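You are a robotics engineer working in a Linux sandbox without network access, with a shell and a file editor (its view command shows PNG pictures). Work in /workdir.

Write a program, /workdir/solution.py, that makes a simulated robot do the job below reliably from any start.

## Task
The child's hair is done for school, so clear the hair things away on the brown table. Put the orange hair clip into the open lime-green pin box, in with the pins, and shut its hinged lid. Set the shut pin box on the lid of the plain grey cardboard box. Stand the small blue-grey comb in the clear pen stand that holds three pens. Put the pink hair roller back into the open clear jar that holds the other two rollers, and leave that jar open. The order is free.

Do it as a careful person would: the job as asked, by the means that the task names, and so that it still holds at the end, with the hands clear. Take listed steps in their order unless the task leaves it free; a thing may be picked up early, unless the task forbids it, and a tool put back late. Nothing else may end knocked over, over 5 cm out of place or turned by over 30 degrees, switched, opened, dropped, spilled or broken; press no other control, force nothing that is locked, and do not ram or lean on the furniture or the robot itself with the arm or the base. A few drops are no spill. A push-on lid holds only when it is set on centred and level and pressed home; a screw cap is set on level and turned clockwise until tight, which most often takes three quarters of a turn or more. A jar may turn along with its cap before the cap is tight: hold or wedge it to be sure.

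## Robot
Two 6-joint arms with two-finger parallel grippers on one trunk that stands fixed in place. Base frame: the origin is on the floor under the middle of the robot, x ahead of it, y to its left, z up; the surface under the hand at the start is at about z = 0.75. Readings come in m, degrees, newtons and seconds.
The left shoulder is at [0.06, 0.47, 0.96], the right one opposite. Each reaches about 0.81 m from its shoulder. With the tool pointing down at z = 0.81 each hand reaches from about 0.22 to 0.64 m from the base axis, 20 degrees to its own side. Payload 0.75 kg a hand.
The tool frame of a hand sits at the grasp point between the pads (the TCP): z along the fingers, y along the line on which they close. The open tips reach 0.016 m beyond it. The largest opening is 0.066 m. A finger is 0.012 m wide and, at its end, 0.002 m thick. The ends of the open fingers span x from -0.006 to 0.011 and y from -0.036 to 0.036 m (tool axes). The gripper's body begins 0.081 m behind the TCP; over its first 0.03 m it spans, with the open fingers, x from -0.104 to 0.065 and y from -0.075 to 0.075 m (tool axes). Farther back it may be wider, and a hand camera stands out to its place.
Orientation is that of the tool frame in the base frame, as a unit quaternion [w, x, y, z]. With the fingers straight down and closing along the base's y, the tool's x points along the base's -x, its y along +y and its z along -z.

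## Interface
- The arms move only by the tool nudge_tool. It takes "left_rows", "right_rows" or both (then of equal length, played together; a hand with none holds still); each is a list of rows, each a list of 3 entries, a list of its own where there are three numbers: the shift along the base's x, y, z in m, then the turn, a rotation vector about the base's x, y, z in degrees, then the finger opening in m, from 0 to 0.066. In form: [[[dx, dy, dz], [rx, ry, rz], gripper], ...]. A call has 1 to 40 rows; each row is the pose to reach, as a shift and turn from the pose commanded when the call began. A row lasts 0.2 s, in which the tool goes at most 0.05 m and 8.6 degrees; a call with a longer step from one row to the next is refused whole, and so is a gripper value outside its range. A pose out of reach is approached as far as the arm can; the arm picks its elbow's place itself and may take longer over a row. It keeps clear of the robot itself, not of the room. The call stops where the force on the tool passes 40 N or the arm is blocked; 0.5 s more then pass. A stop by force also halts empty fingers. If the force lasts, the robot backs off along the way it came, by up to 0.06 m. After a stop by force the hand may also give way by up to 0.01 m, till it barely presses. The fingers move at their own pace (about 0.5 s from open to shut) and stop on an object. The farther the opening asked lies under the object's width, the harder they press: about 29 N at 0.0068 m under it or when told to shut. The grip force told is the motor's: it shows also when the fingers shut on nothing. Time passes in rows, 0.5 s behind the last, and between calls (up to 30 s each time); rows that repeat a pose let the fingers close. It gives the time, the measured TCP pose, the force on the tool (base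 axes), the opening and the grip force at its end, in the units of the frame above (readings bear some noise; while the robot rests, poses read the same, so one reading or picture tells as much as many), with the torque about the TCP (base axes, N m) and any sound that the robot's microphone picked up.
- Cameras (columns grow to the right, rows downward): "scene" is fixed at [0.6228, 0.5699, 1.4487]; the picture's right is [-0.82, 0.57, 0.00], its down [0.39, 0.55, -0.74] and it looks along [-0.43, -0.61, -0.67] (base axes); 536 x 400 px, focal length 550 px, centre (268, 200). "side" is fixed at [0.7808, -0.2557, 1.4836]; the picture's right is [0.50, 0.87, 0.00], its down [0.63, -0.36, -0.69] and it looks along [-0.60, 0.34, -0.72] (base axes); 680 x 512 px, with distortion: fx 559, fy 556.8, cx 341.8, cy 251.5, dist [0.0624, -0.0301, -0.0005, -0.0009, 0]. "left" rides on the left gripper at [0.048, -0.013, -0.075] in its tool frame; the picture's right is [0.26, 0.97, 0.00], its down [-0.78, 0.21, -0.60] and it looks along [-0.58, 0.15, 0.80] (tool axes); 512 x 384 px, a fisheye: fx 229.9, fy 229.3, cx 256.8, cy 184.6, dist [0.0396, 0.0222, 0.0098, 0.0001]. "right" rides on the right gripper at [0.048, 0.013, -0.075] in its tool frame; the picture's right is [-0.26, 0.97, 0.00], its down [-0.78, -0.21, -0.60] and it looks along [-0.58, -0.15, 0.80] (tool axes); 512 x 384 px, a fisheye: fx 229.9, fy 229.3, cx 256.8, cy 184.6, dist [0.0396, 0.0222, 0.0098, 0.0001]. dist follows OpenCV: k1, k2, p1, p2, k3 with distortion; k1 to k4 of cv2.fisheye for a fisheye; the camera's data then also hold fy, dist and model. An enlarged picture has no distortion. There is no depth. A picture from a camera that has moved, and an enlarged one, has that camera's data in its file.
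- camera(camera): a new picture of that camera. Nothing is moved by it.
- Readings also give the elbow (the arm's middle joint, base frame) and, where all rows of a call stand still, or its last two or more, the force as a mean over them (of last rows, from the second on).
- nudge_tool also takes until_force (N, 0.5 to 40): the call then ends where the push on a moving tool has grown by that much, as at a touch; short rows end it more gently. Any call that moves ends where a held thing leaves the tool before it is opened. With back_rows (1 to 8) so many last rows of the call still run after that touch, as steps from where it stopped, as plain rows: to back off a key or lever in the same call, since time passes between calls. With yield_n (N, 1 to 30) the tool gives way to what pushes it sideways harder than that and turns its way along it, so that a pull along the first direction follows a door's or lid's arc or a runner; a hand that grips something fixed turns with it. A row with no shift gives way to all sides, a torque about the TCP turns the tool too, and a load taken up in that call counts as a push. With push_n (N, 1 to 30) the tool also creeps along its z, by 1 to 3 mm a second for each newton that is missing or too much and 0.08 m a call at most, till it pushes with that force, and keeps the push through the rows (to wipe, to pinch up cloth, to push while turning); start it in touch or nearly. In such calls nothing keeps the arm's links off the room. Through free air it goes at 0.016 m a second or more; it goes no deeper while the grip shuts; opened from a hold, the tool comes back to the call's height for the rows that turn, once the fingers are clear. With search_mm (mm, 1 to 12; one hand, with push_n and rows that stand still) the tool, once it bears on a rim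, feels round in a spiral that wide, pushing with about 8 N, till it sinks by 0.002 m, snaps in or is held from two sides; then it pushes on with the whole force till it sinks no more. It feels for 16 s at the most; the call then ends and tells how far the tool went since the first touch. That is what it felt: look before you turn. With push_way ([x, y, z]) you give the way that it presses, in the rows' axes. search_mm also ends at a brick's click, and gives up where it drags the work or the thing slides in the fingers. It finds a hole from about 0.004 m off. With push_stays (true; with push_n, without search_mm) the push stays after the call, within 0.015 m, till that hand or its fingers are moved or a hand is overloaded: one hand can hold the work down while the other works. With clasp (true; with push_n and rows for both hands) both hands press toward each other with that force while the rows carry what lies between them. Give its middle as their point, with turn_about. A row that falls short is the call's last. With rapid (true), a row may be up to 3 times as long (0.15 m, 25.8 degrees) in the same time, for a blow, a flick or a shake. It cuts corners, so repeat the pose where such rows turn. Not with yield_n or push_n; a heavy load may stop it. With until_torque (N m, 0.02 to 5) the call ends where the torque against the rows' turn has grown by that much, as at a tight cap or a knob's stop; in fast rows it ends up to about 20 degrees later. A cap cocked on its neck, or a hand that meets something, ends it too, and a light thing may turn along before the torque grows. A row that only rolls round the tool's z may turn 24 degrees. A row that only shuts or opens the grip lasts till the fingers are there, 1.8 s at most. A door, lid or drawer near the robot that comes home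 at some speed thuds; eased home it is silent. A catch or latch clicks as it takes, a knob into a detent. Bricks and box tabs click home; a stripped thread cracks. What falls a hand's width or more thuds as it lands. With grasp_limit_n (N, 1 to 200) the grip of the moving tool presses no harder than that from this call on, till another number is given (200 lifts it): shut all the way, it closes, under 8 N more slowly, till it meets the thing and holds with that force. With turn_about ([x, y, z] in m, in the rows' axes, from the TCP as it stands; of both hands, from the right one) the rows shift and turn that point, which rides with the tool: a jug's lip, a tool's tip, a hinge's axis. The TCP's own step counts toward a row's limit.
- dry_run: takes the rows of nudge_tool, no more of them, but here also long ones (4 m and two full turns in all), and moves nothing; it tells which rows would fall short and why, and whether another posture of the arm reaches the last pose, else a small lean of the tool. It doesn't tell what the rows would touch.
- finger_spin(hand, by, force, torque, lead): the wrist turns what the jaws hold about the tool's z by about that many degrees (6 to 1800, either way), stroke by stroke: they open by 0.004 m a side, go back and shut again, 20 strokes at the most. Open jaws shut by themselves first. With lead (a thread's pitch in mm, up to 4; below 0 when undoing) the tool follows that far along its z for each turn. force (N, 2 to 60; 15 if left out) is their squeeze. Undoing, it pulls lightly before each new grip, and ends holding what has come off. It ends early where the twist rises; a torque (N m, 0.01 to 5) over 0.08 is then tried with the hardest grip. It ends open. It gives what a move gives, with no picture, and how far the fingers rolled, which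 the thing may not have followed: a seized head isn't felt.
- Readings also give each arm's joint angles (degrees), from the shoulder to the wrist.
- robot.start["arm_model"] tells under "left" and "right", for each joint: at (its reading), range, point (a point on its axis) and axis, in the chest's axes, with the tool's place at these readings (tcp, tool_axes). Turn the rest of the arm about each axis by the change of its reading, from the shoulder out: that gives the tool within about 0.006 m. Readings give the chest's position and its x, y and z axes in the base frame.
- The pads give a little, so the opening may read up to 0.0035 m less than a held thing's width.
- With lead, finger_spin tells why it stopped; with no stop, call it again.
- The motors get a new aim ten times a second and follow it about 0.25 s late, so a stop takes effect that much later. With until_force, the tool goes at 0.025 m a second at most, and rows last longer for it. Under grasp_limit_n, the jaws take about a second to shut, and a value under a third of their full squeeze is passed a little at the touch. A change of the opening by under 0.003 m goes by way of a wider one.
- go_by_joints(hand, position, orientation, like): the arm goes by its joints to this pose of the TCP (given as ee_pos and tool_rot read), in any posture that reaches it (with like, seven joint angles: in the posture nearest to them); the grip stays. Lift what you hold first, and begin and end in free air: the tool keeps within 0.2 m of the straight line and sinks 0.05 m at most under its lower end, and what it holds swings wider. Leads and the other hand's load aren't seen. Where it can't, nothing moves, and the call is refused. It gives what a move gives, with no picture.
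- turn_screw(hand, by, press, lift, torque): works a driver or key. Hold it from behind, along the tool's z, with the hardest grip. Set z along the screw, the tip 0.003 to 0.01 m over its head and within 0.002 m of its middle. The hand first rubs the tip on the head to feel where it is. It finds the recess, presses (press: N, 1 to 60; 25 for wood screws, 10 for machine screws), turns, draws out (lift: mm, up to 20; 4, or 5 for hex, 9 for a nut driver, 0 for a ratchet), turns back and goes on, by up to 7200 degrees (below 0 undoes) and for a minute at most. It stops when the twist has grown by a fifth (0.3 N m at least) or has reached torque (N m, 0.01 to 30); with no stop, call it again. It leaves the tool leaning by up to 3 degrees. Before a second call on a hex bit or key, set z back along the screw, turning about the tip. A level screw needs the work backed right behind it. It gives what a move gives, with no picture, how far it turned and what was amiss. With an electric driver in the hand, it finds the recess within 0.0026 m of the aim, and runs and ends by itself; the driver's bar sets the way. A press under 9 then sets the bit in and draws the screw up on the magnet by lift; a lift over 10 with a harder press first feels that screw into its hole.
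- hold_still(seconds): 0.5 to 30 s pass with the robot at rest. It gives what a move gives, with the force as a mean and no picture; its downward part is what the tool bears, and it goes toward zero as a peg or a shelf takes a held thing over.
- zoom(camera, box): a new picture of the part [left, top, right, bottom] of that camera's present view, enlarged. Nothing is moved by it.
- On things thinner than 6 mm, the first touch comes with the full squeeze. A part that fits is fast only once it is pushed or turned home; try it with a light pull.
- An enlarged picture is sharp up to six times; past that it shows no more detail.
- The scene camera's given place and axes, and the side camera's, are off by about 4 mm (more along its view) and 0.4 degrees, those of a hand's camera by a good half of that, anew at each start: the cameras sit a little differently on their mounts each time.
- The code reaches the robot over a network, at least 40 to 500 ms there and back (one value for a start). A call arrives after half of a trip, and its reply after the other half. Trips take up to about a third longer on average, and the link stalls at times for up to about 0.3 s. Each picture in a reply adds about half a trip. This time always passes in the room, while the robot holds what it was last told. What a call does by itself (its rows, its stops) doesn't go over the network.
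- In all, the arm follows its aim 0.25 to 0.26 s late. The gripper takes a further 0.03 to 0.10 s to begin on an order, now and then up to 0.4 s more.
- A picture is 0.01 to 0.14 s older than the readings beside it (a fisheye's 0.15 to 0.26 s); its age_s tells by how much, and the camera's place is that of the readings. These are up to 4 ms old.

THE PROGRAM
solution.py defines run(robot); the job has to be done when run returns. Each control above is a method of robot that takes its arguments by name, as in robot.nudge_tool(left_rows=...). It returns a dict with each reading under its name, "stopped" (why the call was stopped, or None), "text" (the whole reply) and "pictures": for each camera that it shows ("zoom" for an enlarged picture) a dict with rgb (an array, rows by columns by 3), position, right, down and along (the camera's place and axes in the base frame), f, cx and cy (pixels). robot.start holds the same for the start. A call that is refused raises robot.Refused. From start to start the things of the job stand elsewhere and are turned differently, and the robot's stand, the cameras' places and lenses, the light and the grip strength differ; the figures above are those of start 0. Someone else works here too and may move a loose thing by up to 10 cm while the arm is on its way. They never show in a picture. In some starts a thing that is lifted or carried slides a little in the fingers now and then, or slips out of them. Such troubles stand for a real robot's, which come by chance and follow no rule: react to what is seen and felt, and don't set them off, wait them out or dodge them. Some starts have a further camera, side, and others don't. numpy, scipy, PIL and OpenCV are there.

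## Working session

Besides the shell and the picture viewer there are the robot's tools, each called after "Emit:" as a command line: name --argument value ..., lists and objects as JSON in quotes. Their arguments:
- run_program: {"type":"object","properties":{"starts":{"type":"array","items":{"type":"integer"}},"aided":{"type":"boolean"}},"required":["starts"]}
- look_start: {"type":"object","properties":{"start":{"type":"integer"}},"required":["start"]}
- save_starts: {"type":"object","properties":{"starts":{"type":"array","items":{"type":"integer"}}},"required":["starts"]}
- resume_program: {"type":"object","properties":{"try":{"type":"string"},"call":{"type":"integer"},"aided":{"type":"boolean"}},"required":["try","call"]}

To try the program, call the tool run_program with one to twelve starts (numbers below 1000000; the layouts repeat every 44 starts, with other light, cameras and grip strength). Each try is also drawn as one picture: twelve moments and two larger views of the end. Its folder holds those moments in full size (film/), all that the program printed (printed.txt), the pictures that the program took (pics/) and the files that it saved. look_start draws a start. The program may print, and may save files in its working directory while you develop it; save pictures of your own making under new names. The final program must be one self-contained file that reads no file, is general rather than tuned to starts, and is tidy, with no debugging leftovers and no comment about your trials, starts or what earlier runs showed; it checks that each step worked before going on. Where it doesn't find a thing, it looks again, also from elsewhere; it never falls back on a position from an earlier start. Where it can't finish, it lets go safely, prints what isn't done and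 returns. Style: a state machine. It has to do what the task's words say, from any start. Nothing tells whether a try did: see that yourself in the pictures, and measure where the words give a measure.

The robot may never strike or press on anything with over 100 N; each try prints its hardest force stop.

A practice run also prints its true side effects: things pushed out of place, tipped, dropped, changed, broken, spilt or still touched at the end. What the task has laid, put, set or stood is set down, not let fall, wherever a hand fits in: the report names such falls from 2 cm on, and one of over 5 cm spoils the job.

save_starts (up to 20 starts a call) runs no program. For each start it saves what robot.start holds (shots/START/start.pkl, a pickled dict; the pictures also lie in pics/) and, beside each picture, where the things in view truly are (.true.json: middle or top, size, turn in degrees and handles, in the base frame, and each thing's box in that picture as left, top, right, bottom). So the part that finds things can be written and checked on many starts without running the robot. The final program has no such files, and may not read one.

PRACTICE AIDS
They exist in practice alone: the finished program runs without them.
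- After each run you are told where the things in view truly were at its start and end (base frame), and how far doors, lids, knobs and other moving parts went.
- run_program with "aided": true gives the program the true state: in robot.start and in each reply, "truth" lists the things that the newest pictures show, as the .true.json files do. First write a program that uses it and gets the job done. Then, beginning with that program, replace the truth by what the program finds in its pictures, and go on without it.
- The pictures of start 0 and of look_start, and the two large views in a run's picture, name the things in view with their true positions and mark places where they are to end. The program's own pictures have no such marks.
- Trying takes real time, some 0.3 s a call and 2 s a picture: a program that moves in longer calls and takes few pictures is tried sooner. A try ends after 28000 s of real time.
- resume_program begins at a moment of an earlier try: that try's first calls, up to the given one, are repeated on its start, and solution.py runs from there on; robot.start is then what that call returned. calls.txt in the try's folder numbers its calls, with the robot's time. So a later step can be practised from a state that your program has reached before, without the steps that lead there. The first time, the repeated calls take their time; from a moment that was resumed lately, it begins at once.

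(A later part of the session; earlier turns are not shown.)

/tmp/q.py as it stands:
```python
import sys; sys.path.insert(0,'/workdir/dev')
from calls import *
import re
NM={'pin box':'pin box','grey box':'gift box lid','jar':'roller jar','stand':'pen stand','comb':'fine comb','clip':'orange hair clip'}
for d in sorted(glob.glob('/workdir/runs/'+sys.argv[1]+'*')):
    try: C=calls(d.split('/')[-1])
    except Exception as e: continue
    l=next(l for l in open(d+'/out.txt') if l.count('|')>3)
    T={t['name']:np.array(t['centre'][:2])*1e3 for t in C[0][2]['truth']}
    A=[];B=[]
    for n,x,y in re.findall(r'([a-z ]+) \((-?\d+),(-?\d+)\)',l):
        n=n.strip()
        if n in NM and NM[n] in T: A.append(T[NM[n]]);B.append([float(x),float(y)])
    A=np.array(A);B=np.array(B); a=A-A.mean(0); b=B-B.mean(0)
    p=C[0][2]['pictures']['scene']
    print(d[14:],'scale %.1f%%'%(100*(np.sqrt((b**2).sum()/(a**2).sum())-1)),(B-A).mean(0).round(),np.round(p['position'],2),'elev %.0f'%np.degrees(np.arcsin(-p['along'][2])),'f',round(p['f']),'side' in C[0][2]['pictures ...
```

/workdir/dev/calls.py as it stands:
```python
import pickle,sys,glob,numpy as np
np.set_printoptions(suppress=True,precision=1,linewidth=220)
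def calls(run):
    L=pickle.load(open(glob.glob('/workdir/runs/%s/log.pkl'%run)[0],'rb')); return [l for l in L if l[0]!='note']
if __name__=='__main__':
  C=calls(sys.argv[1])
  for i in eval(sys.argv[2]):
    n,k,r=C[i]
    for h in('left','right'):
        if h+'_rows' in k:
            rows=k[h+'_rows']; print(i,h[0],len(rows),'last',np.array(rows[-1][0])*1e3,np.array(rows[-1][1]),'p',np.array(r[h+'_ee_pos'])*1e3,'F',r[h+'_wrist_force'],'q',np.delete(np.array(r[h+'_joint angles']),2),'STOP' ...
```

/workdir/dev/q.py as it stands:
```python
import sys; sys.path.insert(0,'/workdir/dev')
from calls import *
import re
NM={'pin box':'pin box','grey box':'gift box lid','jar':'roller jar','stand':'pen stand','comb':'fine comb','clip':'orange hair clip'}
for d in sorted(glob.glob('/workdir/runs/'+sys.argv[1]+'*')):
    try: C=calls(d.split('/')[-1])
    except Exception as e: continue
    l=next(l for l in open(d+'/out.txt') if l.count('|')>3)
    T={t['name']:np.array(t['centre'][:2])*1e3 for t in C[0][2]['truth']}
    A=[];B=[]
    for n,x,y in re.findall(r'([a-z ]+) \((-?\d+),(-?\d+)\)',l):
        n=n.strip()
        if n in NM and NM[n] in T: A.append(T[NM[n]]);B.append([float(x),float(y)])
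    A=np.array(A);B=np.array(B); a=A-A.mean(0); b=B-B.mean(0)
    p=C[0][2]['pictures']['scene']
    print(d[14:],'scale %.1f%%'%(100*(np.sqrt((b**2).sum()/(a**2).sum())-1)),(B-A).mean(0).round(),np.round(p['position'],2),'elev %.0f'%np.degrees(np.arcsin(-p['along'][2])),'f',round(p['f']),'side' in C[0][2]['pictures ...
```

Emit:
run_program --starts '[119,90,104,105,106,107,108,109]' --aided true

```text
start 119: the program ran to its end; ended at 427 s after 240 calls; force stops 0; side effects: none; picture: runs/046_start119/film.png
truly, at the start (base frame, m): orange hair clip middle [0.569, -0.183, 0.751], turned -113.0 degrees; pin box middle [0.51, -0.067, 0.76], turned 68.0 degrees; pin box lid middle [0.474, -0.052, 0.799], turned to 101.1 degrees (shut 0.0, open 115.0); gift box lid middle [0.601, 0.163, 0.811], turned -45.0 degrees; fine comb middle [0.284, 0.071, 0.751], turned -45.0 degrees; pen stand middle [0.382, 0.212, 0.788], turned -45.0 degrees; hair roller middle [0.41, 0.017, 0.78], turned 160.0 degrees; roller jar middle [0.46, 0.106, 0.794], turned -45.0 degrees; pen middle [0.373, 0.211, 0.812], turned -42.0 degrees; pen middle [0.396, 0.188, 0.811], turned -46.0 degrees; pen middle [0.381, 0.228, 0.808], turned -44.0 degrees; hair roller middle [0.445, 0.11, 0.784], turned -100.0 degrees; hair roller middle [0.471, 0.117, 0.784], turned -100.0 degrees; charging plug middle [0.445, 0.296, 0.753], turned -174.0 degrees; folded notice middle [0.304, 0.436, 0.765], its own corners [[0.27, 0.352, 0.75], [0.295, 0.355, 0.807], [0.279, 0.514, 0.807], [0.253, 0.511, 0.75]], 53% lying open; hair pin middle [0.498, -0.062, 0.755], turned 73.0 degrees
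truly, at the end (base frame, m): orange hair clip middle [0.602, 0.159, 0.82], turned -15.0 degrees; pin box middle [0.602, 0.159, 0.823], turned 120.0 degrees; pin box lid middle [0.603, 0.159, 0.837], turned to -0.0 degrees (shut 0.0, open 115.0); gift box lid middle [0.601, 0.162, 0.811], turned -45.0 degrees; fine comb middle [0.376, 0.196, 0.802], turned -46.0 degrees; pen stand middle [0.382, 0.212, 0.788], turned -45.0 degrees; hair roller middle [0.461, 0.094, 0.784], turned 175.0 degrees; roller jar middle [0.459, 0.107, 0.794], turned -43.0 degrees; folded notice middle [0.304, 0.436, 0.765], its own corners [[0.27, 0.352, 0.75], [0.295, 0.355, 0.807], [0.279, 0.514, 0.807], [0.253, 0.511, 0.75]], 53% lying open; phone middle [0.419, 0.423, 0.754], turned -174.0 degrees; pen middle [0.381, 0.228, 0.808], turned -44.0 degrees; pen middle [0.373, 0.212, 0.813], turned -41.0 degrees; charging plug middle [0.445, 0.296, 0.753], turned -174.0 degrees; pen middle [0.396, 0.188, 0.812], turned -47.0 degrees; radio tuning knob middle [0.662, 0.443, 0.777], turned to 0.0 degrees (shut 0.0, open 270.0)
truly, parts that move: pin box lid turns from 0 (shut) to 115 (open) degrees: 101.1 at the start, -0 to 101.1 on the way, -0 at the end; orange hair clip jaw turns from 0 (shut) to 26 (open) degrees: -0 at the start, -0 to -0 on the way, -0 at the end; radio tuning knob turns from 0 (shut) to 270 (open) degrees: 0 at the start, 0 to 0 on the way, 0 at the end

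start 90: the program ran to its end; ended at 372 s after 203 calls; force stops 0; side effects: none; picture: runs/046_start90/film.png
truly, at the start (base frame, m): orange hair clip middle [0.469, -0.21, 0.751], turned 107.0 degrees; pin box middle [0.447, -0.046, 0.76], turned 98.0 degrees; pin box lid middle [0.407, -0.051, 0.799], turned to 101.1 degrees (shut 0.0, open 115.0); gift box lid middle [0.59, 0.09, 0.811], turned -90.0 degrees; fine comb middle [0.301, 0.25, 0.751], turned -90.0 degrees; pen stand middle [0.47, 0.28, 0.788], turned -90.0 degrees; hair roller middle [0.37, -0.007, 0.78], turned 98.0 degrees; roller jar middle [0.45, 0.15, 0.794], turned -90.0 degrees; hair roller middle [0.442, 0.164, 0.784], turned -145.0 degrees; hair roller middle [0.465, 0.15, 0.784], turned -145.0 degrees; pen middle [0.463, 0.253, 0.811], turned -91.0 degrees; hair pin middle [0.433, -0.047, 0.755], turned 103.0 degrees; pen middle [0.463, 0.286, 0.812], turned -87.0 degrees; hair pin middle [0.447, -0.046, 0.755], turned 98.0 degrees; hair pin middle [0.461, -0.044, 0.755], turned 93.0 degrees; pen middle [0.48, 0.292, 0.808], turned -89.0 degrees
truly, at the end (base frame, m): orange hair clip middle [0.591, 0.09, 0.82], turned 151.0 degrees; pin box middle [0.59, 0.089, 0.823], turned 120.0 degrees; pin box lid middle [0.59, 0.09, 0.837], turned to -0.0 degrees (shut 0.0, open 115.0); gift box lid middle [0.59, 0.09, 0.811], turned -90.0 degrees; fine comb middle [0.455, 0.272, 0.804], turned 90.0 degrees; pen stand middle [0.47, 0.28, 0.788], turned -90.0 degrees; hair roller middle [0.445, 0.139, 0.784], turned 53.0 degrees; roller jar middle [0.45, 0.15, 0.794], turned -90.0 degrees; pen middle [0.464, 0.286, 0.813], turned -85.0 degrees; pen middle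 [0.48, 0.292, 0.808], turned -89.0 degrees; pen middle [0.463, 0.253, 0.812], turned -91.0 degrees; folded notice middle [0.573, 0.494, 0.765], its own corners [[0.49, 0.458, 0.75], [0.51, 0.442, 0.807], [0.611, 0.566, 0.807], [0.591, 0.583, 0.75]], 53% lying open; hair roller middle [0.443, 0.164, 0.784], turned -144.0 degrees; charging plug middle [0.574, 0.295, 0.753], turned 141.0 degrees; hair piece middle [0.56, -0.275, 0.753], its own corners [[0.541, -0.135, 0.753], [0.521, -0.375, 0.753], [0.593, -0.415, 0.753], [0.579, -0.135, 0.753]], 100% lying open; hair roller middle [0.466, 0.15, 0.784], turned -144.0 degrees
truly, parts that move: pin box lid turns from 0 (shut) to 115 (open) degrees: 101.1 at the start, 0 to 101.1 on the way, -0 at the end; orange hair clip jaw turns from 0 (shut) to 26 (open) degrees: -0 at the start, -0 to -0 on the way, -0 at the end; section clip jaw turns from 0 (shut) to 26 (open) degrees: -0 at the start, -0 to -0 on the way, -0 at the end

start 104: the program ran to its end; ended at 420 s after 195 calls; force stops 0; side effects: none; picture: runs/046_start104/film.png
truly, at the start (base frame, m): orange hair clip middle [0.43, -0.106, 0.751], turned 165.0 degrees; pin box middle [0.308, -0.132, 0.76], turned 108.0 degrees; pin box lid middle [0.271, -0.145, 0.799], turned to 101.1 degrees (shut 0.0, open 115.0); gift box lid middle [0.54, 0.04, 0.811], turned -90.0 degrees; fine comb middle [0.251, 0.2, 0.751], turned -90.0 degrees; pen stand middle [0.42, 0.23, 0.788], turned -90.0 degrees; hair roller middle [0.226, -0.026, 0.78], turned -167.0 degrees; roller jar middle [0.4, 0.1, 0.794], turned -90.0 degrees; hair roller middle [0.392, 0.114, 0.784], turned -145.0 degrees; pen middle [0.413, 0.203, 0.811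], turned -91.0 degrees; hair roller middle [0.415, 0.1, 0.784], turned -145.0 degrees; pen middle [0.413, 0.236, 0.812], turned -87.0 degrees; hair pin middle [0.322, -0.128, 0.755], turned 103.0 degrees; hair pin middle [0.309, -0.132, 0.755], turned 108.0 degrees; hair pin middle [0.296, -0.136, 0.755], turned 113.0 degrees; pen middle [0.43, 0.242, 0.808], turned -89.0 degrees
truly, at the end (base frame, m): orange hair clip middle [0.541, 0.04, 0.82], turned -151.0 degrees; pin box middle [0.54, 0.04, 0.823], turned 75.0 degrees; pin box lid middle [0.54, 0.04, 0.837], turned to -0.0 degrees (shut 0.0, open 115.0); gift box lid middle [0.54, 0.04, 0.811], turned -90.0 degrees; fine comb middle [0.405, 0.224, 0.801], turned -89.0 degrees; pen stand middle [0.42, 0.23, 0.788], turned -90.0 degrees; hair roller middle [0.396, 0.088, 0.784], turned -136.0 degrees; roller jar middle [0.4, 0.099, 0.794], turned -89.0 degrees; pen middle [0.414, 0.236, 0.813], turned -86.0 degrees; pen middle [0.43, 0.242, 0.808], turned -89.0 degrees; folded notice middle [0.523, 0.444, 0.765], its own corners [[0.44, 0.408, 0.75], [0.46, 0.392, 0.807], [0.561, 0.516, 0.807], [0.541, 0.533, 0.75]], 53% lying open; pen middle [0.413, 0.203, 0.812], turned -93.0 degrees; hair piece middle [0.51, -0.325, 0.753], its own corners [[0.491, -0.185, 0.753], [0.471, -0.425, 0.753], [0.543, -0.465, 0.753], [0.529, -0.185, 0.753]], 100% lying open; hairbrush middle [0.598, -0.358, 0.77], turned -90.0 degrees; charging plug middle [0.524, 0.245, 0.753], turned 141.0 degrees; phone middle [0.596, 0.353, 0.754], turned 141.0 degrees
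truly, parts that move: pin box lid turns from 0 (shut) to 115 (open) degrees: 101.1 at the start, 0 to 101.1 on the way, -0 at the end; orange hair clip jaw turns from 0 (shut) to 26 (open) degrees: -0 at the start, -0 to -0 on the way, -0 at the end; section clip jaw turns from 0 (shut) to 26 (open) degrees: -0 at the start, -0 to -0 on the way, -0 at the end

start 105: the program ran to its end; ended at 489 s after 232 calls; force stops 0; side effects: none; picture: runs/046_start105/film.png
truly, at the start (base frame, m): orange hair clip middle [0.442, -0.1, 0.751], turned -122.0 degrees; pin box middle [0.558, 0.03, 0.76], turned -61.0 degrees; pin box lid middle [0.592, 0.049, 0.799], turned to 101.1 degrees (shut 0.0, open 115.0); gift box lid middle [0.566, 0.198, 0.811], turned -45.0 degrees; fine comb middle [0.248, 0.107, 0.751], turned -45.0 degrees; pen stand middle [0.346, 0.247, 0.788], turned -45.0 degrees; hair roller middle [0.489, -0.051, 0.78], turned -106.0 degrees; roller jar middle [0.424, 0.141, 0.794], turned -45.0 degrees; pen middle [0.36, 0.224, 0.811], turned -46.0 degrees; pen middle [0.337, 0.247, 0.812], turned -42.0 degrees; pen middle [0.345, 0.263, 0.808], turned -44.0 degrees; hair roller middle [0.409, 0.146, 0.784], turned -100.0 degrees; hair roller middle [0.435, 0.152, 0.784], turned -100.0 degrees; orange hair clip jaw middle [0.441, -0.102, 0.758], turned to -0.0 degrees (shut 0.0, open 26.0); charging plug middle [0.409, 0.331, 0.753], turned -174.0 degrees; gift box middle [0.566, 0.198, 0.779], turned -45.0 degrees
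truly, at the end (base frame, m): orange hair clip middle [0.567, 0.197, 0.82], turned -2.0 degrees; pin box middle [0.568, 0.198, 0.823], turned 45.0 degrees; pin box lid middle [0.568, 0.197, 0.837], turned to -0.0 degrees (shut 0.0, open 115.0); gift box lid middle [0.566, 0.198, 0.811], turned -45.0 degrees; fine comb middle [0.339, 0.233, 0.801], turned -44.0 degrees; pen stand middle [0.346, 0.247, 0.788], turned -45.0 degrees; hair roller middle [0.428, 0.126, 0.784], turned -126.0 degrees; roller jar middle [0.424, 0.141, 0.794], turned -45.0 degrees; folded notice middle [0.269, 0.472, 0.765], its own corners [[0.234, 0.388, 0.75], [0.26, 0.39, 0.807], [0.244, 0.549, 0.807], [0.218, 0.547, 0.75]], 53% lying open; phone middle [0.384, 0.458, 0.754], turned -174.0 degrees; pen middle [0.345, 0.263, 0.808], turned -44.0 degrees; pen middle [0.338, 0.247, 0.813], turned -41.0 degrees; charging plug middle [0.409, 0.331, 0.753], turned -174.0 degrees; pen middle [0.36, 0.224, 0.811], turned -46.0 degrees; radio tuning knob middle [0.627, 0.478, 0.777], turned to 0.0 degrees (shut 0.0, open 270.0); hair roller middle [0.409, 0.146, 0.784], turned -99.0 degrees
truly, parts that move: pin box lid turns from 0 (shut) to 115 (open) degrees: 101.1 at the start, -0 to 101.3 on the way, -0 at the end; orange hair clip jaw turns from 0 (shut) to 26 (open) degrees: -0 at the start, -0 to -0 on the way, -0 at the end; radio tuning knob turns from 0 (shut) to 270 (open) degrees: 0 at the start, 0 to 0 on the way, 0 at the end

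start 106: the program ran to its end; ended at 573 s after 287 calls; force stops 0; side effects: none; picture: runs/046_start106/film.png
truly, at the start (base frame, m): orange hair clip middle [0.663, -0.113, 0.751], turned 2.0 degrees; pin box middle [0.541, -0.047, 0.76], turned -142.0 degrees; pin box lid middle [0.566, -0.079, 0.799], turned to 101.1 degrees (shut 0.0, open 115.0); gift box lid middle [0.601, 0.092, 0.811], turned -45.0 degrees; fine comb middle [0.284, 0.001, 0.751], turned -45.0 degrees; pen stand middle [0.382, 0.141, 0.788], turned -45.0 degrees; hair roller middle [0.55, -0.146, 0.78], turned 56.0 degrees; roller jar middle [0.46, 0.035, 0.794], turned -45.0 degrees; pen middle [0.373, 0.141, 0.812], turned -42.0 degrees; pen middle [0.396, 0.118, 0.811], turned -46.0 degrees; pen middle [0.381, 0.157, 0.808], turned -44.0 degrees; hair roller middle [0.445, 0.04, 0.784], turned -100.0 degrees; hair roller middle [0.471, 0.046, 0.784], turned -100.0 degrees; hair pin middle [0.533, -0.036, 0.755], turned -147.0 degrees; hair pin middle [0.541, -0.047, 0.755], turned -142.0 degrees; hair pin middle [0.55, -0.058, 0.755], turned -137.0 degrees
truly, at the end (base frame, m): orange hair clip middle [0.604, 0.092, 0.82], turned -46.0 degrees; pin box middle [0.603, 0.089, 0.823], turned 165.0 degrees; pin box lid middle [0.603, 0.09, 0.837], turned to -0.0 degrees (shut 0.0, open 115.0); gift box lid middle [0.601, 0.092, 0.811], turned -45.0 degrees; fine comb middle [0.375, 0.127, 0.801], turned 136.0 degrees; pen stand middle [0.382, 0.141, 0.788], turned -45.0 degrees; hair roller middle [0.464, 0.022, 0.784], turned 100.0 degrees; roller jar middle [0.46, 0.035, 0.794], turned -45.0 degrees; folded notice middle [0.304, 0.366, 0.765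], its own corners [[0.27, 0.282, 0.75], [0.295, 0.284, 0.807], [0.279, 0.443, 0.807], [0.253, 0.441, 0.75]], 53% lying open; phone middle [0.419, 0.352, 0.754], turned -174.0 degrees; pen middle [0.381, 0.157, 0.808], turned -44.0 degrees; charging plug middle [0.445, 0.225, 0.753], turned -174.0 degrees; pen middle [0.373, 0.141, 0.813], turned -41.0 degrees; pen middle [0.396, 0.118, 0.811], turned -46.0 degrees; right wardrobe door middle [-0.001, 0.811, 1.019], turned to 0.0 degrees (shut 0.0, open 88.0)
truly, parts that move: pin box lid turns from 0 (shut) to 115 (open) degrees: 101.1 at the start, -0 to 101.5 on the way, -0 at the end; right wardrobe door turns from 0 (shut) to 88 (open) degrees: 0 at the start, 0 to 0 on the way, 0 at the end; orange hair clip jaw turns from 0 (shut) to 26 (open) degrees: -0 at the start, -0 to -0 on the way, -0 at the end; card wallet flap turns from 0 (shut) to 170 (open) degrees: -0 at the start, -0 to -0 on the way, -0 at the end; radio tuning knob turns from 0 (shut) to 270 (open) degrees: 0 at the start, 0 to 0 on the way, 0 at the end; trinket box lid turns from 0 (shut) to 105 (open) degrees: -0 at the start, -0 to -0 on the way, -0 at the end

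start 107: the program ran to its end; ended at 547 s after 274 calls; force stops 0; side effects: none; picture: runs/046_start107/film.png
truly, at the start (base frame, m): orange hair clip middle [0.595, -0.201, 0.751], turned -27.0 degrees; pin box middle [0.646, -0.164, 0.76], turned -18.0 degrees; pin box lid middle [0.657, -0.126, 0.799], turned to 101.1 degrees (shut 0.0, open 115.0); gift box lid middle [0.601, 0.092, 0.811], turned -45.0 degrees; fine comb middle [0.284, 0.001, 0.751], turned -45.0 degrees; pen stand middle [0.382, 0.141, 0.788], turned -45.0 degrees; hair roller middle [0.477, -0.148, 0.78], turned 171.0 degrees; roller jar middle [0.46, 0.035, 0.794], turned -45.0 degrees; pen middle [0.373, 0.141, 0.812], turned -42.0 degrees; pen middle [0.396, 0.118, 0.811], turned -46.0 degrees; pen middle [0.381, 0.157, 0.808], turned -44.0 degrees; hair roller middle [0.445, 0.04, 0.784], turned -100.0 degrees; hair roller middle [0.471, 0.046, 0.784], turned -100.0 degrees; charging plug middle [0.445, 0.225, 0.753], turned -174.0 degrees; gift box middle [0.601, 0.092, 0.779], turned -45.0 degrees; folded notice middle [0.304, 0.366, 0.765], its own corners [[0.27, 0.282, 0.75], [0.295, 0.284, 0.807], [0.279, 0.443, 0.807], [0.253, 0.441, 0.75]], 53% lying open
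truly, at the end (base frame, m): orange hair clip middle [0.604, 0.089, 0.82], turned 30.0 degrees; pin box middle [0.606, 0.091, 0.823], turned 0.0 degrees; pin box lid middle [0.606, 0.091, 0.837], turned to -0.0 degrees (shut 0.0, open 115.0); gift box lid middle [0.601, 0.092, 0.811], turned -45.0 degrees; fine comb middle [0.374, 0.129, 0.801], turned -39.0 degrees; pen stand middle [0.382, 0.141, 0.788], turned -45.0 degrees; hair roller middle [0.465, 0.019, 0.784], turned -163.0 degrees; roller jar middle [0.46, 0.035, 0.794], turned -45.0 degrees; folded notice middle [0.304, 0.366, 0.765], its own corners [[0.27, 0.282, 0.75], [0.295, 0.284, 0.807], [0.279, 0.443, 0.807], [0.253, 0.441, 0.75]], 53% lying open; phone middle [0.419, 0.352, 0.754], turned -174.0 degrees; pen middle [0.381, 0.157, 0.808], turned -44.0 degrees; charging plug middle [0.445, 0.225, 0.753], turned -174.0 degrees; pen middle [0.374, 0.141, 0.813], turned -38.0 degrees; pen middle [0.396, 0.118, 0.811], turned -46.0 degrees; right wardrobe door middle [-0.001, 0.811, 1.019], turned to 0.0 degrees (shut 0.0, open 88.0)
truly, parts that move: pin box lid turns from 0 (shut) to 115 (open) degrees: 101.1 at the start, -0 to 101.6 on the way, -0 at the end; right wardrobe door turns from 0 (shut) to 88 (open) degrees: 0 at the start, 0 to 0 on the way, 0 at the end; orange hair clip jaw turns from 0 (shut) to 26 (open) degrees: -0 at the start, -0 to -0 on the way, -0 at the end; card wallet flap turns from 0 (shut) to 170 (open) degrees: -0 at the start, -0 to -0 on the way, -0 at the end

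start 108: the program ran to its end; ended at 915 s after 455 calls; force stops 3, the hardest at 40 N; side effects: none; picture: runs/046_start108/film.png
truly, at the start (base frame, m): orange hair clip middle [0.659, -0.223, 0.751], turned -172.0 degrees; pin box middle [0.537, -0.033, 0.76], turned 121.0 degrees; pin box lid middle [0.503, -0.053, 0.799], turned to 101.1 degrees (shut 0.0, open 115.0); gift box lid middle [0.601, 0.092, 0.811], turned -45.0 degrees; fine comb middle [0.284, 0.001, 0.751], turned -45.0 degrees; pen stand middle [0.382, 0.141, 0.788], turned -45.0 degrees; hair roller middle [0.457, -0.088, 0.78], turned 52.0 degrees; roller jar middle [0.46, 0.035, 0.794], turned -45.0 degrees; pen middle [0.373, 0.141, 0.812], turned -42.0 degrees; pen middle [0.381, 0.157, 0.808], turned -44.0 degrees; pen middle [0.396, 0.118, 0.811], turned -46.0 degrees; hair roller middle [0.445, 0.04, 0.784], turned -100.0 degrees; hair roller middle [0.471, 0.046, 0.784], turned -100.0 degrees; charging plug middle [0.445, 0.225, 0.753], turned -174.0 degrees; folded notice middle [0.304, 0.366, 0.765], its own corners [[0.27, 0.282, 0.75], [0.295, 0.284, 0.807], [0.279, 0.443, 0.807], [0.253, 0.441, 0.75]], 53% lying open; phone middle [0.419, 0.352, 0.754], turned -174.0 degrees
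truly, at the end (base frame, m): orange hair clip middle [0.612, 0.08, 0.82], turned 47.0 degrees; pin box middle [0.6, 0.091, 0.823], turned 136.0 degrees; pin box lid middle [0.601, 0.092, 0.837], turned to 0.0 degrees (shut 0.0, open 115.0); gift box lid middle [0.602, 0.091, 0.811], turned -45.0 degrees; fine comb middle [0.378, 0.124, 0.801], turned -44.0 degrees; pen stand middle [0.382, 0.141, 0.788], turned -45.0 degrees; hair roller middle [0.464, 0.029, 0.784], turned 70.0 degrees; roller jar middle [0.457, 0.043, 0.794], turned -41.0 degrees; folded notice middle [0.304, 0.366, 0.765], its own corners [[0.27, 0.282, 0.75], [0.295, 0.284, 0.807], [0.279, 0.443, 0.807], [0.253, 0.441, 0.75]], 53% lying open; phone middle [0.419, 0.352, 0.754], turned -174.0 degrees; pen middle [0.381, 0.157, 0.808], turned -44.0 degrees; charging plug middle [0.445, 0.225, 0.753], turned -174.0 degrees; pen middle [0.373, 0.141, 0.813], turned -41.0 degrees; pen middle [0.397, 0.118, 0.812], turned -46.0 degrees; right wardrobe door middle [-0.001, 0.811, 1.019], turned to 0.0 degrees (shut 0.0, open 88.0)
truly, parts that move: pin box lid turns from 0 (shut) to 115 (open) degrees: 101.1 at the start, 0 to 105.4 on the way, 0 at the end; right wardrobe door turns from 0 (shut) to 88 (open) degrees: 0 at the start, 0 to 0 on the way, 0 at the end; orange hair clip jaw turns from 0 (shut) to 26 (open) degrees: -0 at the start, -0 to 7 on the way, -0 at the end; card wallet flap turns from 0 (shut) to 170 (open) degrees: -0 at the start, -0 to -0 on the way, -0 at the end

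start 109: the program ran to its end; ended at 539 s after 231 calls; force stops 0; side effects: none; picture: runs/046_start109/film.png
truly, at the start (base frame, m): orange hair clip middle [0.397, -0.188, 0.751], turned 66.0 degrees; pin box middle [0.332, -0.167, 0.76], turned 105.0 degrees; pin box lid middle [0.294, -0.178, 0.799], turned to 101.1 degrees (shut 0.0, open 115.0); gift box lid middle [0.54, -0.06, 0.811], turned -90.0 degrees; fine comb middle [0.251, 0.1, 0.751], turned -90.0 degrees; pen stand middle [0.42, 0.13, 0.788], turned -90.0 degrees; hair roller middle [0.232, -0.18, 0.78], turned -22.0 degrees; roller jar middle [0.4, 0.0, 0.794], turned -90.0 degrees; pen middle [0.413, 0.103, 0.811], turned -91.0 degrees; pen middle [0.413, 0.136, 0.812], turned -87.0 degrees; pen middle [0.43, 0.142, 0.808], turned -89.0 degrees; hair roller middle [0.392, 0.013, 0.784], turned -145.0 degrees; hair roller middle [0.415, 0.0, 0.784], turned -145.0 degrees; charging plug middle [0.524, 0.145, 0.753], turned 141.0 degrees; gift box middle [0.54, -0.06, 0.779], turned -90.0 degrees; hair pin middle [0.347, -0.164, 0.755], turned 100.0 degrees
truly, at the end (base frame, m): orange hair clip middle [0.541, -0.062, 0.82], turned -87.0 degrees; pin box middle [0.543, -0.059, 0.823], turned 90.0 degrees; pin box lid middle [0.543, -0.059, 0.837], turned to -0.0 degrees (shut 0.0, open 115.0); gift box lid middle [0.54, -0.06, 0.811], turned -90.0 degrees; fine comb middle [0.405, 0.124, 0.801], turned -89.0 degrees; pen stand middle [0.42, 0.13, 0.788], turned -90.0 degrees; hair roller middle [0.394, -0.012, 0.784], turned -38.0 degrees; roller jar middle [0.4, 0.0, 0.794], turned -90.0 degrees; hair piece middle [0.51, -0.425, 0.753], its own corners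 [[0.491, -0.285, 0.753], [0.471, -0.525, 0.753], [0.543, -0.565, 0.753], [0.529, -0.285, 0.753]], 100% lying open; folded notice middle [0.524, 0.343, 0.765], its own corners [[0.44, 0.308, 0.75], [0.46, 0.292, 0.807], [0.561, 0.416, 0.807], [0.541, 0.433, 0.75]], 53% lying open; hairbrush middle [0.598, -0.458, 0.77], turned -90.0 degrees; pen middle [0.414, 0.136, 0.813], turned -86.0 degrees; pen middle [0.43, 0.142, 0.808], turned -89.0 degrees; hair band crimp middle [0.575, -0.319, 0.753], turned -90.0 degrees; hair band middle [0.575, -0.303, 0.752]; pen middle [0.413, 0.103, 0.812], turned -93.0 degrees
truly, parts that move: pin box lid turns from 0 (shut) to 115 (open) degrees: 101.1 at the start, 0 to 101.1 on the way, -0 at the end; orange hair clip jaw turns from 0 (shut) to 26 (open) degrees: -0 at the start, -0 to -0 on the way, -0 at the end
```

```bash
cd /workdir/dev; python3 rep.py 46; python3 q.py 046
```

```text
##### 046_start104
  roller>jar l5.3 | comb>stand l3.6 | clip>pin r2.6 | pin box>lid r1.8 | pin box>grey r4.9
      real 347 s, cpu 47 s, calls 196 looks 77
##### 046_start105
  roller>jar l7.2 | comb>stand l3.4 | pin box> l6.9 | clip>pin r2.7 | pin box>lid l0.6 | pin box>grey l4.5
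      real 409 s, cpu 59 s, calls 233 looks 12F 77 116F
##### 046_start106
  roller> r8.6 | roller>jar l5.2 | comb>stand l2.9
      >> #106-107 fine comb [ 80. -18. 0.] yaw -45.0 -46.0 tilt 90
      follow comb #108 [ 66.7 -14.5] -1.2° q0.45
  comb>stand r4.6
      follow comb #114 [14.5 -2.9] -0.2° q0.57
  comb>stand r3.5 | pin box> r11.2 | clip>pin r6.0
      lowered #203 err [2.7 1.3 0.3] 0.7°
  pin box>lid r1.2 | pin box>grey l4.7
      real 488 s, cpu 73 s, calls 288 looks 168 173F 262 264 283
##### 046_start107
  roller> r8.5
      hold #45 SLID 20.8 q 0.08 0.26 0.27 [ 3.1 -0.2 -0.5] -1.2°
  roller>jar l5.2 | comb>stand l2.9
      hold #121 SLID 27.9 q 0.31 0.48 0.42 [-0.5 -0.1 3. ] 3.8°
  pin box> r7.7 | clip>pin r2.8
      hold #197 SLID 11.4 q 0.46 0.62 0.67 [ 1.6 0.6 -3.8] 2.1°
  pin box>lid l2.4 | pin box>grey l5.0
      real 465 s, cpu 70 s, calls 275 looks 116 197 199F 249
##### 046_start108
  roller> r8.5 | roller>jar l5.3 | comb>stand l2.8 | pin box> r10.4
      SLID jam #165-169 rose 1.6 short 0.2
  clip>pin r3.9 | pin box>lid r1.1
      >> #222-223 orange hair clip [7. 2. 0.] yaw 129.0 120.0 tilt 27
      >> #223-224 orange hair clip [5. 0. 4.] yaw 120.0 113.0 tilt 17
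      >> #224-225 pin box [3. 5. 0.] yaw 152.0 152.0 tilt 0
      >> #228-229 orange hair clip [ 9. -8. 1.] yaw 109.0 71.0 tilt 36
      follow pin box #236 [ 6.7 10.7] -1.4° q0.43 lid 6.7
  pin box>lid r0.2
      >> #250-251 orange hair clip [ 1. 1. -6.] yaw 65.0 62.0 tilt 3
      follow pin box #259 [5.6 4.7] -1.0° q0.46 lid 6.8
  pin box>lid r0.2
      follow pin box #282 [4.2 4.3] 0.2° q0.47 lid 6.5
  pin box>lid r0.2
      follow pin box #306 [6.1 6.8] -1.2° q0.45 lid 6.6
  pin box>lid r0.2
      >> #322-323 orange hair clip [4. 4. 0.] yaw 61.0 61.0 tilt 3
      follow pin box #330 [2.9 6.4] 0.6° q0.44 lid 5.3
  pin box>lid r0.3
      >> #347-348 orange hair clip [-5. -5. 0.] yaw 62.0 60.0 tilt 3
      >> #347-348 pin box [-4. -4. 0.] yaw 151.0 149.0 tilt 0
  pin box>lid r0.5
      >> #370-371 orange hair clip [4. 4. 0.] yaw 60.0 60.0 tilt 3
      follow pin box #378 [4.7 4.4] -0.4° q0.45 lid 4.9
  pin box> r14.5
      !! stopped 384 stopped in row 2 (right hand): the force on the tool passed its limit at 40 e34
      !! stopped 388 stopped in row 2 (right hand): the force on the tool passed its limit at 40 e37
      !! stopped 397 stopped in row 3 (right hand): the force on the tool passed its limit at 40 e38
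  pin box>grey l5.4
      lowered #444 err [ 1.6 -2.9 -2.9] 0.9°
      real 681 s, cpu 85 s, calls 456 looks 116 424 431F 433F
##### 046_start109
  roller> r8.6 | roller>jar l5.3 | comb>stand l3.3 | clip>pin r3.2
      hold #156 SLID 11.5 q 0.30 0.53 0.65 [ 1.3 0.4 -5.1] 20.0°
  pin box>lid r0.6 | pin box>grey r4.6
      real 433 s, cpu 59 s, calls 232 looks 112
##### 046_start119
  roller>jar l5.2 | comb>stand l3.0 | clip>pin r2.8 | pin box>lid r0.4
      follow pin box #156 [ 5.6 -0.6] 0.5° q0.49 lid -0.6
  pin box> r8.4 | pin box>grey l4.5
      hold #219 SLID 59.2 q 0.20 0.31 0.33 [-1. -0.1 -1.4] -9.6°
      lowered #230 err [ 3.5 -2.2 3.4] 1.2°
      real 368 s, cpu 47 s, calls 241 looks 12F 79 221
##### 046_start90
  roller>jar l5.8 | comb>stand l3.3
      >> #67-68 fine comb [28. 56. 0.] yaw -90.0 -83.0 tilt 90
      >> #68-69 fine comb [16. 31. 0.] yaw -83.0 -83.0 tilt 90
      follow comb #70 LOST [0. 0.] 0.0° q0.55
      follow comb #71 [47.1 87. ] 9.0° q0.31
  comb>stand l3.4 | clip>pin r3.0
      hold #132 SLID 11.3 q 0.41 0.58 0.61 [ 1.4 -0.3 -3.4] 7.4°
  pin box>lid r0.4
      >> #155-156 orange hair clip [7. 1. 0.] yaw 129.0 130.0 tilt 0
      >> #155-156 pin box [6. 2. 0.] yaw 98.0 99.0 tilt 0
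      follow pin box #165 [7.5 1.9] 0.2° q0.49 lid 0.3
  pin box>grey l5.5
      lowered #193 err [ 2.4 -2.7 1. ] 1.2°
      real 321 s, cpu 45 s, calls 204 looks 
046_start104 scale -0.4% [2. 0.] [ 0.6 -0.4  1.6] elev 54 f 485 True
046_start105 scale -0.4% [ 2. -3.] [ 0.9 -0.3  1.4] elev 35 f 484 True
046_start106 scale 0.6% [3. 1.] [0.8 0.4 1.5] elev 50 f 550 True
046_start107 scale -0.2% [-2.  1.] [ 0.6 -0.6  1.5] elev 46 f 492 True
046_start108 scale -0.2% [ 0. -1.] [ 0.5 -0.8  1.7] elev 47 f 550 True
046_start109 scale -0.3% [ 2. -1.] [0.9 0.1 1.5] elev 44 f 485 True
046_start119 scale -0.2% [-4. -3.] [ 0.5 -1.   1.4] elev 27 f 550 True
046_start90 scale -0.3% [-0.  2.] [ 0.8 -0.2  1.6] elev 53 f 543 True
```

```bash
cd /workdir/dev; sed -n '/plan pin box pin box -> None/,$p' ../runs/046_start108/out.txt | grep -v "^  jump" | head -150 | cut -c1-190; grep -n AJAR ../src/*
```

```text
  plan pin box pin box -> None right 14.5 (467,-47,11) tilt 5 az 148 cam dn => (337,9,12) tilt 5 az 150 cam dn
== pick pin box call 378
  follow pin box #381  [-1.3  1.7] 1.2° q0.46 lid 0.0
   !! stopped 384 stopped in row 2 (right hand): the force on the tool passed its limit at 40 e34
  follow pin box #386  [-0.2 -0. ] -0.1° q0.34 lid 0.0
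   >> #386-387 roller jar [-2.  5.  0.] yaw -44.0 -43.0 tilt 0
   !! stopped 388 stopped in row 2 (right hand): the force on the tool passed its limit at 40 e37
   >> #387-388 pin box [-2. -3.  0.] yaw 148.0 148.0 tilt 0
   >> #392-393 roller jar [-1.  3.  1.] yaw -43.0 -41.0 tilt 0
  lowered #393 err [0.5 1.1 0.3] 0.2°
  grip #395 56.9 z 11.8
   !! stopped 397 stopped in row 3 (right hand): the force on the tool passed its limit at 40 e38
== deliver pin box call 398
  hold #399  56.9 q 0.38 0.39 0.42 [ 0.6  0.5 -2.2] 2.2°
  placing None (336,10,11) tilt 5 az 149 cam dn 1.0s
  hold #402  56.9 q 0.35 0.39 0.40 [ 1.   0.3 -1.3] 0.4°
  touch #407 True z 12.5 F 9.6
  lowered #407 err [0.4 2.  1.8] 0.5°
== verify pin box call 411
  follow pin box #416  [-2.  -1.9] -0.2° q0.41 lid 0.0
== choose pin box call 416
  plan pin box pin box -> grey box left 5.4 (301,30,13) tilt 25 az -30 cam dn => (587,104,76) tilt 25 az -45 cam dn
== pick pin box call 417
  follow pin box #420  [ 2.7 -1.2] -0.7° q0.39 lid 0.0
  look 424 True 0.51
  follow pin box #424  [0.6 0.6] 0.2° q0.31 lid 0.0
   >> #425-426 pin box [-2. -2.  0.] yaw 151.0 151.0 tilt 0
  lowered #428 err [-0.1 -1.2  1.3] 0.7°
   >> #428-429 pin box [2. 3. 0.] yaw 150.0 149.0 tilt 0
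  grip #430 57.9 z 11.7
  look 431 False 0.37
== deliver pin box call 432
  look 433 False 0.43
  hold #433  57.9 q 0.33 0.36 0.37 [-0.1  0.7  0.6] -1.2°
  placing grey box (587,104,75) tilt 25 az -46 cam dn rel [ 0.  0. 63.] 0.0s
  hold #436  57.2 q 0.32 0.35 0.36 [-0.7  0.4  1.9] -2.2°
  confirm grey box True [0.5 0.9] q0.39
  placing grey box (587,105,75) tilt 25 az -45 cam dn rel [ 0.  0. 63.] 0.0s
  touch #444 True z 72.4 F 10.7
  lowered #444 err [ 1.6 -2.9 -2.9] 0.9°
   ~~ 446 heard click
== verify pin box call 448
  stowed pin box True [-0.3 -1.9 62.7] q0.44
== choose pin box call 454
== finish pin box call 454
real 681 s, cpu 85 s, calls 456
../src/40_things.py:109:BOX_HEIGHT, BOX_FLOOR, SHUT_HEIGHT, AJAR = 0.02, 0.004, 0.0267, 5 * RAD
../src/80_job.py:318:        if "pin box" in scene.things and scene.things["pin box"].angle > AJAR:
../src/80_job.py:484:        elif self.plan.state == "shut" and self.scene.things["pin box"].angle < AJAR:
```

```bash
cd /workdir/dev; sed -n '/plan clip pin box/,/plan pin box pin box -> None/p' ../runs/046_start108/out.txt | grep -v "^  jump" | head -120 | cut -c1-190; cat tt.py; sed -n 95,152p ../src/40_things.py
```

```text
  plan clip pin box -> None right 10.4 (557,-57,13) tilt 18 az 30 cam dn => (448,-91,13) tilt 18 az 60 cam dn
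== pick pin box call 138
  follow pin box #141  [-0.5  0.2] 0.4° q0.45 lid 100.9
  follow pin box #145  [0.1 0.4] 0.4° q0.38 lid 101.6
  lowered #150 err [ 0.6 -0.6  0. ] 0.5°
  grip #152 2.5 z 11.6
== deliver pin box call 154
  hold #155  2.3 q 0.08 0.25 0.17 [ 0.4  0.  -0.3] -4.7°
  placing None (449,-89,12) tilt 18 az 60 cam dn 3.4s
  hold #158  2.3 q 0.01 0.08 0.16 [-4.3 -1.5 -1.1] -12.3°
  touch #164 True z 12.1 F 11.2
  lowered #164 err [2.5 2.5 0.4] 0.8°
  SLID jam #165-169 rose 1.6 short 0.2
== verify pin box call 171
  follow pin box #177  [-0.7 -0.6] -0.6° q0.47 lid 106.1
== choose pin box call 177
  plan clip clip -> pin box right 3.9 (658,-225,4) tilt 35 az 8 cam up => (421,-77,16) tilt 35 az -31 cam up
== pick clip call 177
  follow clip #181  [ 0.2 -0.2] 0.4° q0.72 
  follow clip #185  [-0.7  0.1] -0.5° q0.58 
  touch #191 True z 5.4 F 10.0
  lowered #191 err [1.4 1.4 1.4] 0.6°
  grip #194 11.1 z 6.9
== deliver clip call 196
  hold #197  11.1 q 0.51 0.51 0.53 [-1.6 -0.6  2.4] 4.1°
  placing pin box (424,-77,17) tilt 36 az -34 cam up rel [ 0.  0. 12.] 0.0s
  hold #200  11.0 q 0.47 0.53 0.56 [ 0.2 -0.4 -0.6] -6.0°
  confirm pin box True [-0.7 -0.2] q0.47
  placing pin box (423,-77,17) tilt 36 az -34 cam up rel [ 0.  0. 12.] 0.0s
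  lowered #203 err [0.3 0.2 0.7] 0.3°
   >> #203-204 pin box [-2. -2.  0.] yaw 152.0 152.0 tilt 0
   >> #205-206 orange hair clip [-2. -3.  0.] yaw 134.0 131.0 tilt 31
== verify clip call 207
  follow pin box #213  [-1.5 -2.1] 1.9° q0.47 lid 106.4
  stowed clip True [2.3 2.9 4.2] q0.61
== choose clip call 213
  plan lid pin box -> None right 1.1 (389,-137,51) tilt 15 az 62 cam up
== shut pin box call 213
  follow pin box #215  [-0.2  0. ] 0.5° q0.47 lid 105.7
  lowered #221 err [1.  0.8 1.3] 0.3°
   >> #221-222 orange hair clip [2. 4. 0.] yaw 131.0 129.0 tilt 33
   >> #221-222 pin box [2. 3. 0.] yaw 152.0 152.0 tilt 0
   >> #222-223 orange hair clip [7. 2. 0.] yaw 129.0 120.0 tilt 27
   >> #223-224 orange hair clip [5. 0. 4.] yaw 120.0 113.0 tilt 17
   >> #224-225 orange hair clip [2. 4. 0.] yaw 113.0 113.0 tilt 17
   >> #224-225 pin box [3. 5. 0.] yaw 152.0 152.0 tilt 0
   >> #226-227 orange hair clip [2. 3. 1.] yaw 113.0 112.0 tilt 16
   >> #226-227 pin box [2. 4. 0.] yaw 152.0 152.0 tilt 0
   >> #228-229 orange hair clip [ 9. -8.  1.] yaw 109.0 71.0 tilt 36
   >> #228-229 pin box [3. 2. 0.] yaw 152.0 152.0 tilt 0
   >> #229-230 orange hair clip [-2. -3.  0.] yaw 71.0 70.0 tilt 36
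   >> #229-230 pin box [-3. -3.  0.] yaw 152.0 151.0 tilt 0
== verify pin box call 230
  follow pin box #236  [ 6.7 10.7] -1.4° q0.43 lid 6.7
== choose pin box call 236
  plan lid pin box -> None right 0.2 (430,-63,50) tilt 0 az 0 cam dn
== shut pin box call 236
  follow pin box #238  [0.1 0.3] 0.8° q0.48 lid 6.1
  lowered #244 err [ 0.3 -0.3  0.7] 0.3°
   >> #246-247 orange hair clip [ 1.  3. -1.] yaw 69.0 67.0 tilt 35
   >> #246-247 pin box [2. 2. 0.] yaw 151.0 151.0 tilt 0
   >> #249-250 orange hair clip [ 3.  2. -1.] yaw 66.0 65.0 tilt 35
   >> #249-250 pin box [3. 2. 0.] yaw 151.0 151.0 tilt 0
   >> #250-251 orange hair clip [ 1.  1. -6.] yaw 65.0 62.0 tilt 3
   >> #251-252 orange hair clip [2. 2. 0.] yaw 62.0 62.0 tilt 3
   >> #251-252 pin box [2. 3. 0.] yaw 151.0 151.0 tilt 0
== verify pin box call 253
  follow pin box #259  [5.6 4.7] -1.0° q0.46 lid 6.8
== choose pin box call 259
  plan lid pin box -> None right 0.2 (436,-58,50) tilt 15 az 120 cam up
== shut pin box call 259
  follow pin box #261  [-0.5  1. ] 0.7° q0.39 lid 12.9
  lowered #267 err [ 0.  -0.4  1.1] 0.2°
   >> #271-272 orange hair clip [2. 2. 0.] yaw 62.0 62.0 tilt 3
   >> #271-272 pin box [2. 2. 0.] yaw 151.0 151.0 tilt 0
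   >> #273-274 orange hair clip [2. 2. 0.] yaw 62.0 62.0 tilt 3
   >> #273-274 pin box [2. 3. 0.] yaw 151.0 151.0 tilt 0
== verify pin box call 276
  follow pin box #282  [4.2 4.3] 0.2° q0.47 lid 6.5
== choose pin box call 282
  plan lid pin box -> None right 0.2 (440,-52,50) tilt 15 az 121 cam up
== shut pin box call 282
  follow pin box #285  [-0.5  0.9] -0.2° q0.40 lid 10.3
  lowered #291 err [ 0.8  0.9 -0.1] 0.2°
   >> #295-296 orange hair clip [2. 4. 0.] yaw 63.0 63.0 tilt 3
   >> #295-296 pin box [2. 3. 0.] yaw 152.0 152.0 tilt 0
   >> #297-298 orange hair clip [2. 2. 0.] yaw 63.0 63.0 tilt 3
   >> #297-298 pin box [2. 2. 0.] yaw 152.0 152.0 tilt 0
   >> #298-299 orange hair clip [2. 3. 0.] yaw 63.0 63.0 tilt 3
   >> #298-299 pin box [2. 3. 0.] yaw 152.0 152.0 tilt 0
   >> #299-300 orange hair clip [-2. -2.  0.] yaw 63.0 61.0 tilt 3
   >> #299-300 pin box [-2. -2.  0.] yaw 152.0 150.0 tilt 0
== verify pin box call 300
  follow pin box #306  [6.1 6.8] -1.2° q0.45 lid 6.6
== choose pin box call 306
  plan lid pin box -> None right 0.2 (445,-45,50) tilt 15 az 90 cam up
== shut pin box call 306
  follow pin box #309  [0.2 0.7] -0.1° q0.39 lid 11.4
  lowered #315 err [-1.9  1.  -0.2] 0.3°
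   >> #317-318 orange hair clip [2. 2. 0.] yaw 61.0 61.0 tilt 3
   >> #317-318 pin box [2. 3. 0.] yaw 150.0 150.0 tilt 0
   >> #320-321 orange hair clip [1. 4. 0.] yaw 61.0 61.0 tilt 3
   >> #320-321 pin box [2. 3. 0.] yaw 150.0 150.0 tilt 0
   >> #322-323 orange hair clip [4. 4. 0.] yaw 61.0 61.0 tilt 3
   >> #322-323 pin box [3. 4. 0.] yaw 150.0 150.0 tilt 0
   >> #323-324 orange hair clip [-4. -3.  0.] yaw 61.0 62.0 tilt 3
   >> #323-324 pin box [-4. -3.  0.] yaw 150.0 151.0 tilt 0
== verify pin box call 324
  follow pin box #330  [2.9 6.4] 0.6° q0.44 lid 5.3
== choose pin box call 330
  plan lid pin box -> None right 0.3 (449,-37,49) tilt 15 az 90 cam up
== shut pin box call 330
  follow pin box #333  [-0.1  0.5] -0.4° q0.40 lid 9.9
  lowered #339 err [0.6 0.4 0.7] 0.3°
   >> #341-342 orange hair clip [3. 3. 0.] yaw 62.0 62.0 tilt 3
   >> #341-342 pin box [3. 3. 0.] yaw 151.0 151.0 tilt 0
   >> #346-347 orange hair clip [2. 4. 0.] yaw 62.0 62.0 tilt 3
   >> #346-347 pin box [2. 4. 0.] yaw 151.0 151.0 tilt 0
   >> #347-348 orange hair clip [-5. -5.  0.] yaw 62.0 60.0 tilt 3
   >> #347-348 pin box [-4. -4.  0.] yaw 151.0 149.0 tilt 0
# truth of named things over calls: tt.py RUN 'range' name...
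from calls import *
C=calls(sys.argv[1])
for i in eval(sys.argv[2]):
    n,k,r=C[i]; h='left' if 'left_rows' in k else 'right' if 'right_rows' in k else None
    print(i,n[:3],*([np.array(r[h+'_ee_pos'])*1e3,'%.1f'%(r[h+'_opening']*1e3),np.array(r[h+'_wrist_force']).round()] if h else []),' '.join('%s%s t%d'%(t['name'].split()[-1],(np.array(t['centre'])*1e3).astype(int).tolist(),t.get('tilt',0)) for t in r.get('truth') or [] if t['name'] in sys.argv[3:]).replace(' ',''),list(r['pictures']) if i==eval(sys.argv[2])[0] else '')

    def parts(self, angle):
        return self.solids + [swung(part, angle) for part in self.lid] + [rim for rim, _ in self.rims]

    def body(self, angle=0.0):
        return np.vstack([self.points, swung(LID_BODY, angle)]) if self.lid else self.points


def swung(points, angle):
    """Points of the pin box's lid, given from its hinge, with the lid open by the angle."""
    return Pose(HINGE, turn(0, -angle)).apply(points)


HINGE = np.array([0, 0.030, 0.02])
BOX_HEIGHT, BOX_FLOOR, SHUT_HEIGHT, AJAR = 0.02, 0.004, 0.0267, 5 * RAD
BOX = prism(0.0625, 0.0557, 0.0078, 0, BOX_HEIGHT)
LID = prism(0.064, 0.057, 0.0078, 0.001, 0.0067) - [0, 0.0306, 0]
TAB = prism(0.018, 0.007, 0.0005, 0.001, 0.0035) - [0, 0.061, 0]
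BARREL = prism(0.04, 0.004, 0.0005, -0.002, 0.002)
LID_BODY = np.vstack([block(LID), walls(TAB, 0.002), grid([-0.005, 0, 0.005], [-0.06], [-0.006, -0.002])])
CLIP_JAW = np.array([[x, side * y, z] for side in (1, -1)
                     for x, y, z in ((-0.0245, 0.0066, 0.012), (0, 0.0066, 0.0075), (0.025, 0.0055, 0.0025))])
COMB_LENGTH, COMB_WIDTH, COMB_THICKNESS = 0.0977, 0.0288, 0.003
GREY_BOX_HEIGHT = 0.063
ROLLER_RADIUS, ROLLER_HEIGHT = 0.011, 0.06
ROLLER = prism(0.022, 0.022, ROLLER_RADIUS, 0, ROLLER_HEIGHT)
RING = [(circle(0.0114, ROLLER_HEIGHT), 1), (circle(0.008, ROLLER_HEIGHT), -1)]
JAR_HEIGHT, JAR_FLOOR = 0.089, 0.004
STAND_SIDE, STAND_HEIGHT, STAND_FLOOR = 0.0687, 0.077, 0.003
DIVIDERS = [prism(0.002, 0.064, 0, STAND_FLOOR, 0.07) + [0.003, 0, 0],
            prism(0.035, 0.002, 0, STAND_FLOOR, 0.07) + [-0.0145, 0.0155, 0]]

# The red, the orange and the lilac pen: how well a colour fits, and from what height up it has that colour.
PEN_LENGTH, PEN_RADIUS = 0.133, 0.0042
PEN_COLOURS = ((lambda rg, gb: 2 * np.minimum(rg - 0.3, 1 - 4 * gb), 0.088),
               (lambda rg, gb: 5 * np.minimum(rg + 0.05, gb), 0.088),
               (lambda rg, gb: 14 * np.min([-gb - 0.05, rg - gb + 0.04, 0.1 - rg], 0), 0.0))

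SHAPES = {
    "pin box": Shape(greenness, [BOX], turns=1, lid=[LID, TAB, BARREL],
                     body=np.vstack([walls(BOX), walls(prism(0.0575, 0.051, 0.0055, 0.01, BOX_HEIGHT), 0.003)])),
    "clip": Shape(warmth, [np.vstack([outline(0.05, 0.0115, 0.0005, 0), CLIP_JAW])], turns=1,
                  body=walls(prism(0.05, 0.012, 0.0005, 0, 0.008), 0.003)),
    "comb": Shape(blueness, [prism(COMB_LENGTH, COMB_WIDTH, 0.001, 0, COMB_THICKNESS)]),
    "grey box": Shape(paleness, rims=[(outline(0.092, 0.072, 0.001, GREY_BOX_HEIGHT), 1)],
                      body=block(prism(0.092, 0.072, 0.001, 0, GREY_BOX_HEIGHT), 0.008)),
    "roller": Shape(pinkness, [ROLLER], turns=0, body=walls(ROLLER, 0.003)),
    "lying roller": Shape(pinkness, rims=[(outline(ROLLER_HEIGHT, 0.024, 0.001, ROLLER_RADIUS), 1)], body=ROLLER),
    "ring": Shape(brightness, rims=RING, turns=0, body=walls(ROLLER, 0.003)),
    "other ring": Shape(brightness, rims=[(rim * [1, 1, 0], sign) for rim, sign in RING], turns=0, body=ROLLER),
    "jar": Shape(haze, [np.vstack([circle(0.0335, 0), circle(0.0325, 0.088)])], turns=0,
                 body=np.vstack([walls(prism(0.067, 0.067, 0.0335, 0, JAR_HEIGHT), 0.008),
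                                 walls(prism(0.061, 0.061, 0.0305, 0.08, JAR_HEIGHT), 0.003)])),
    "stand": Shape(haze, [prism(STAND_SIDE, STAND_SIDE, 0.003, 0, STAND_HEIGHT)], turns=4,
                   body=np.vstack([walls(prism(STAND_SIDE, STAND_SIDE, 0.003, 0, STAND_HEIGHT), 0.008),
                                   walls(prism(0.0637, 0.0637, 0.001, 0.075, STAND_HEIGHT), 0.003)])),
    "dividers": Shape(haze, DIVIDERS, turns=1, body=np.vstack([walls(d, 0.003) for d in DIVIDERS])),
}
```

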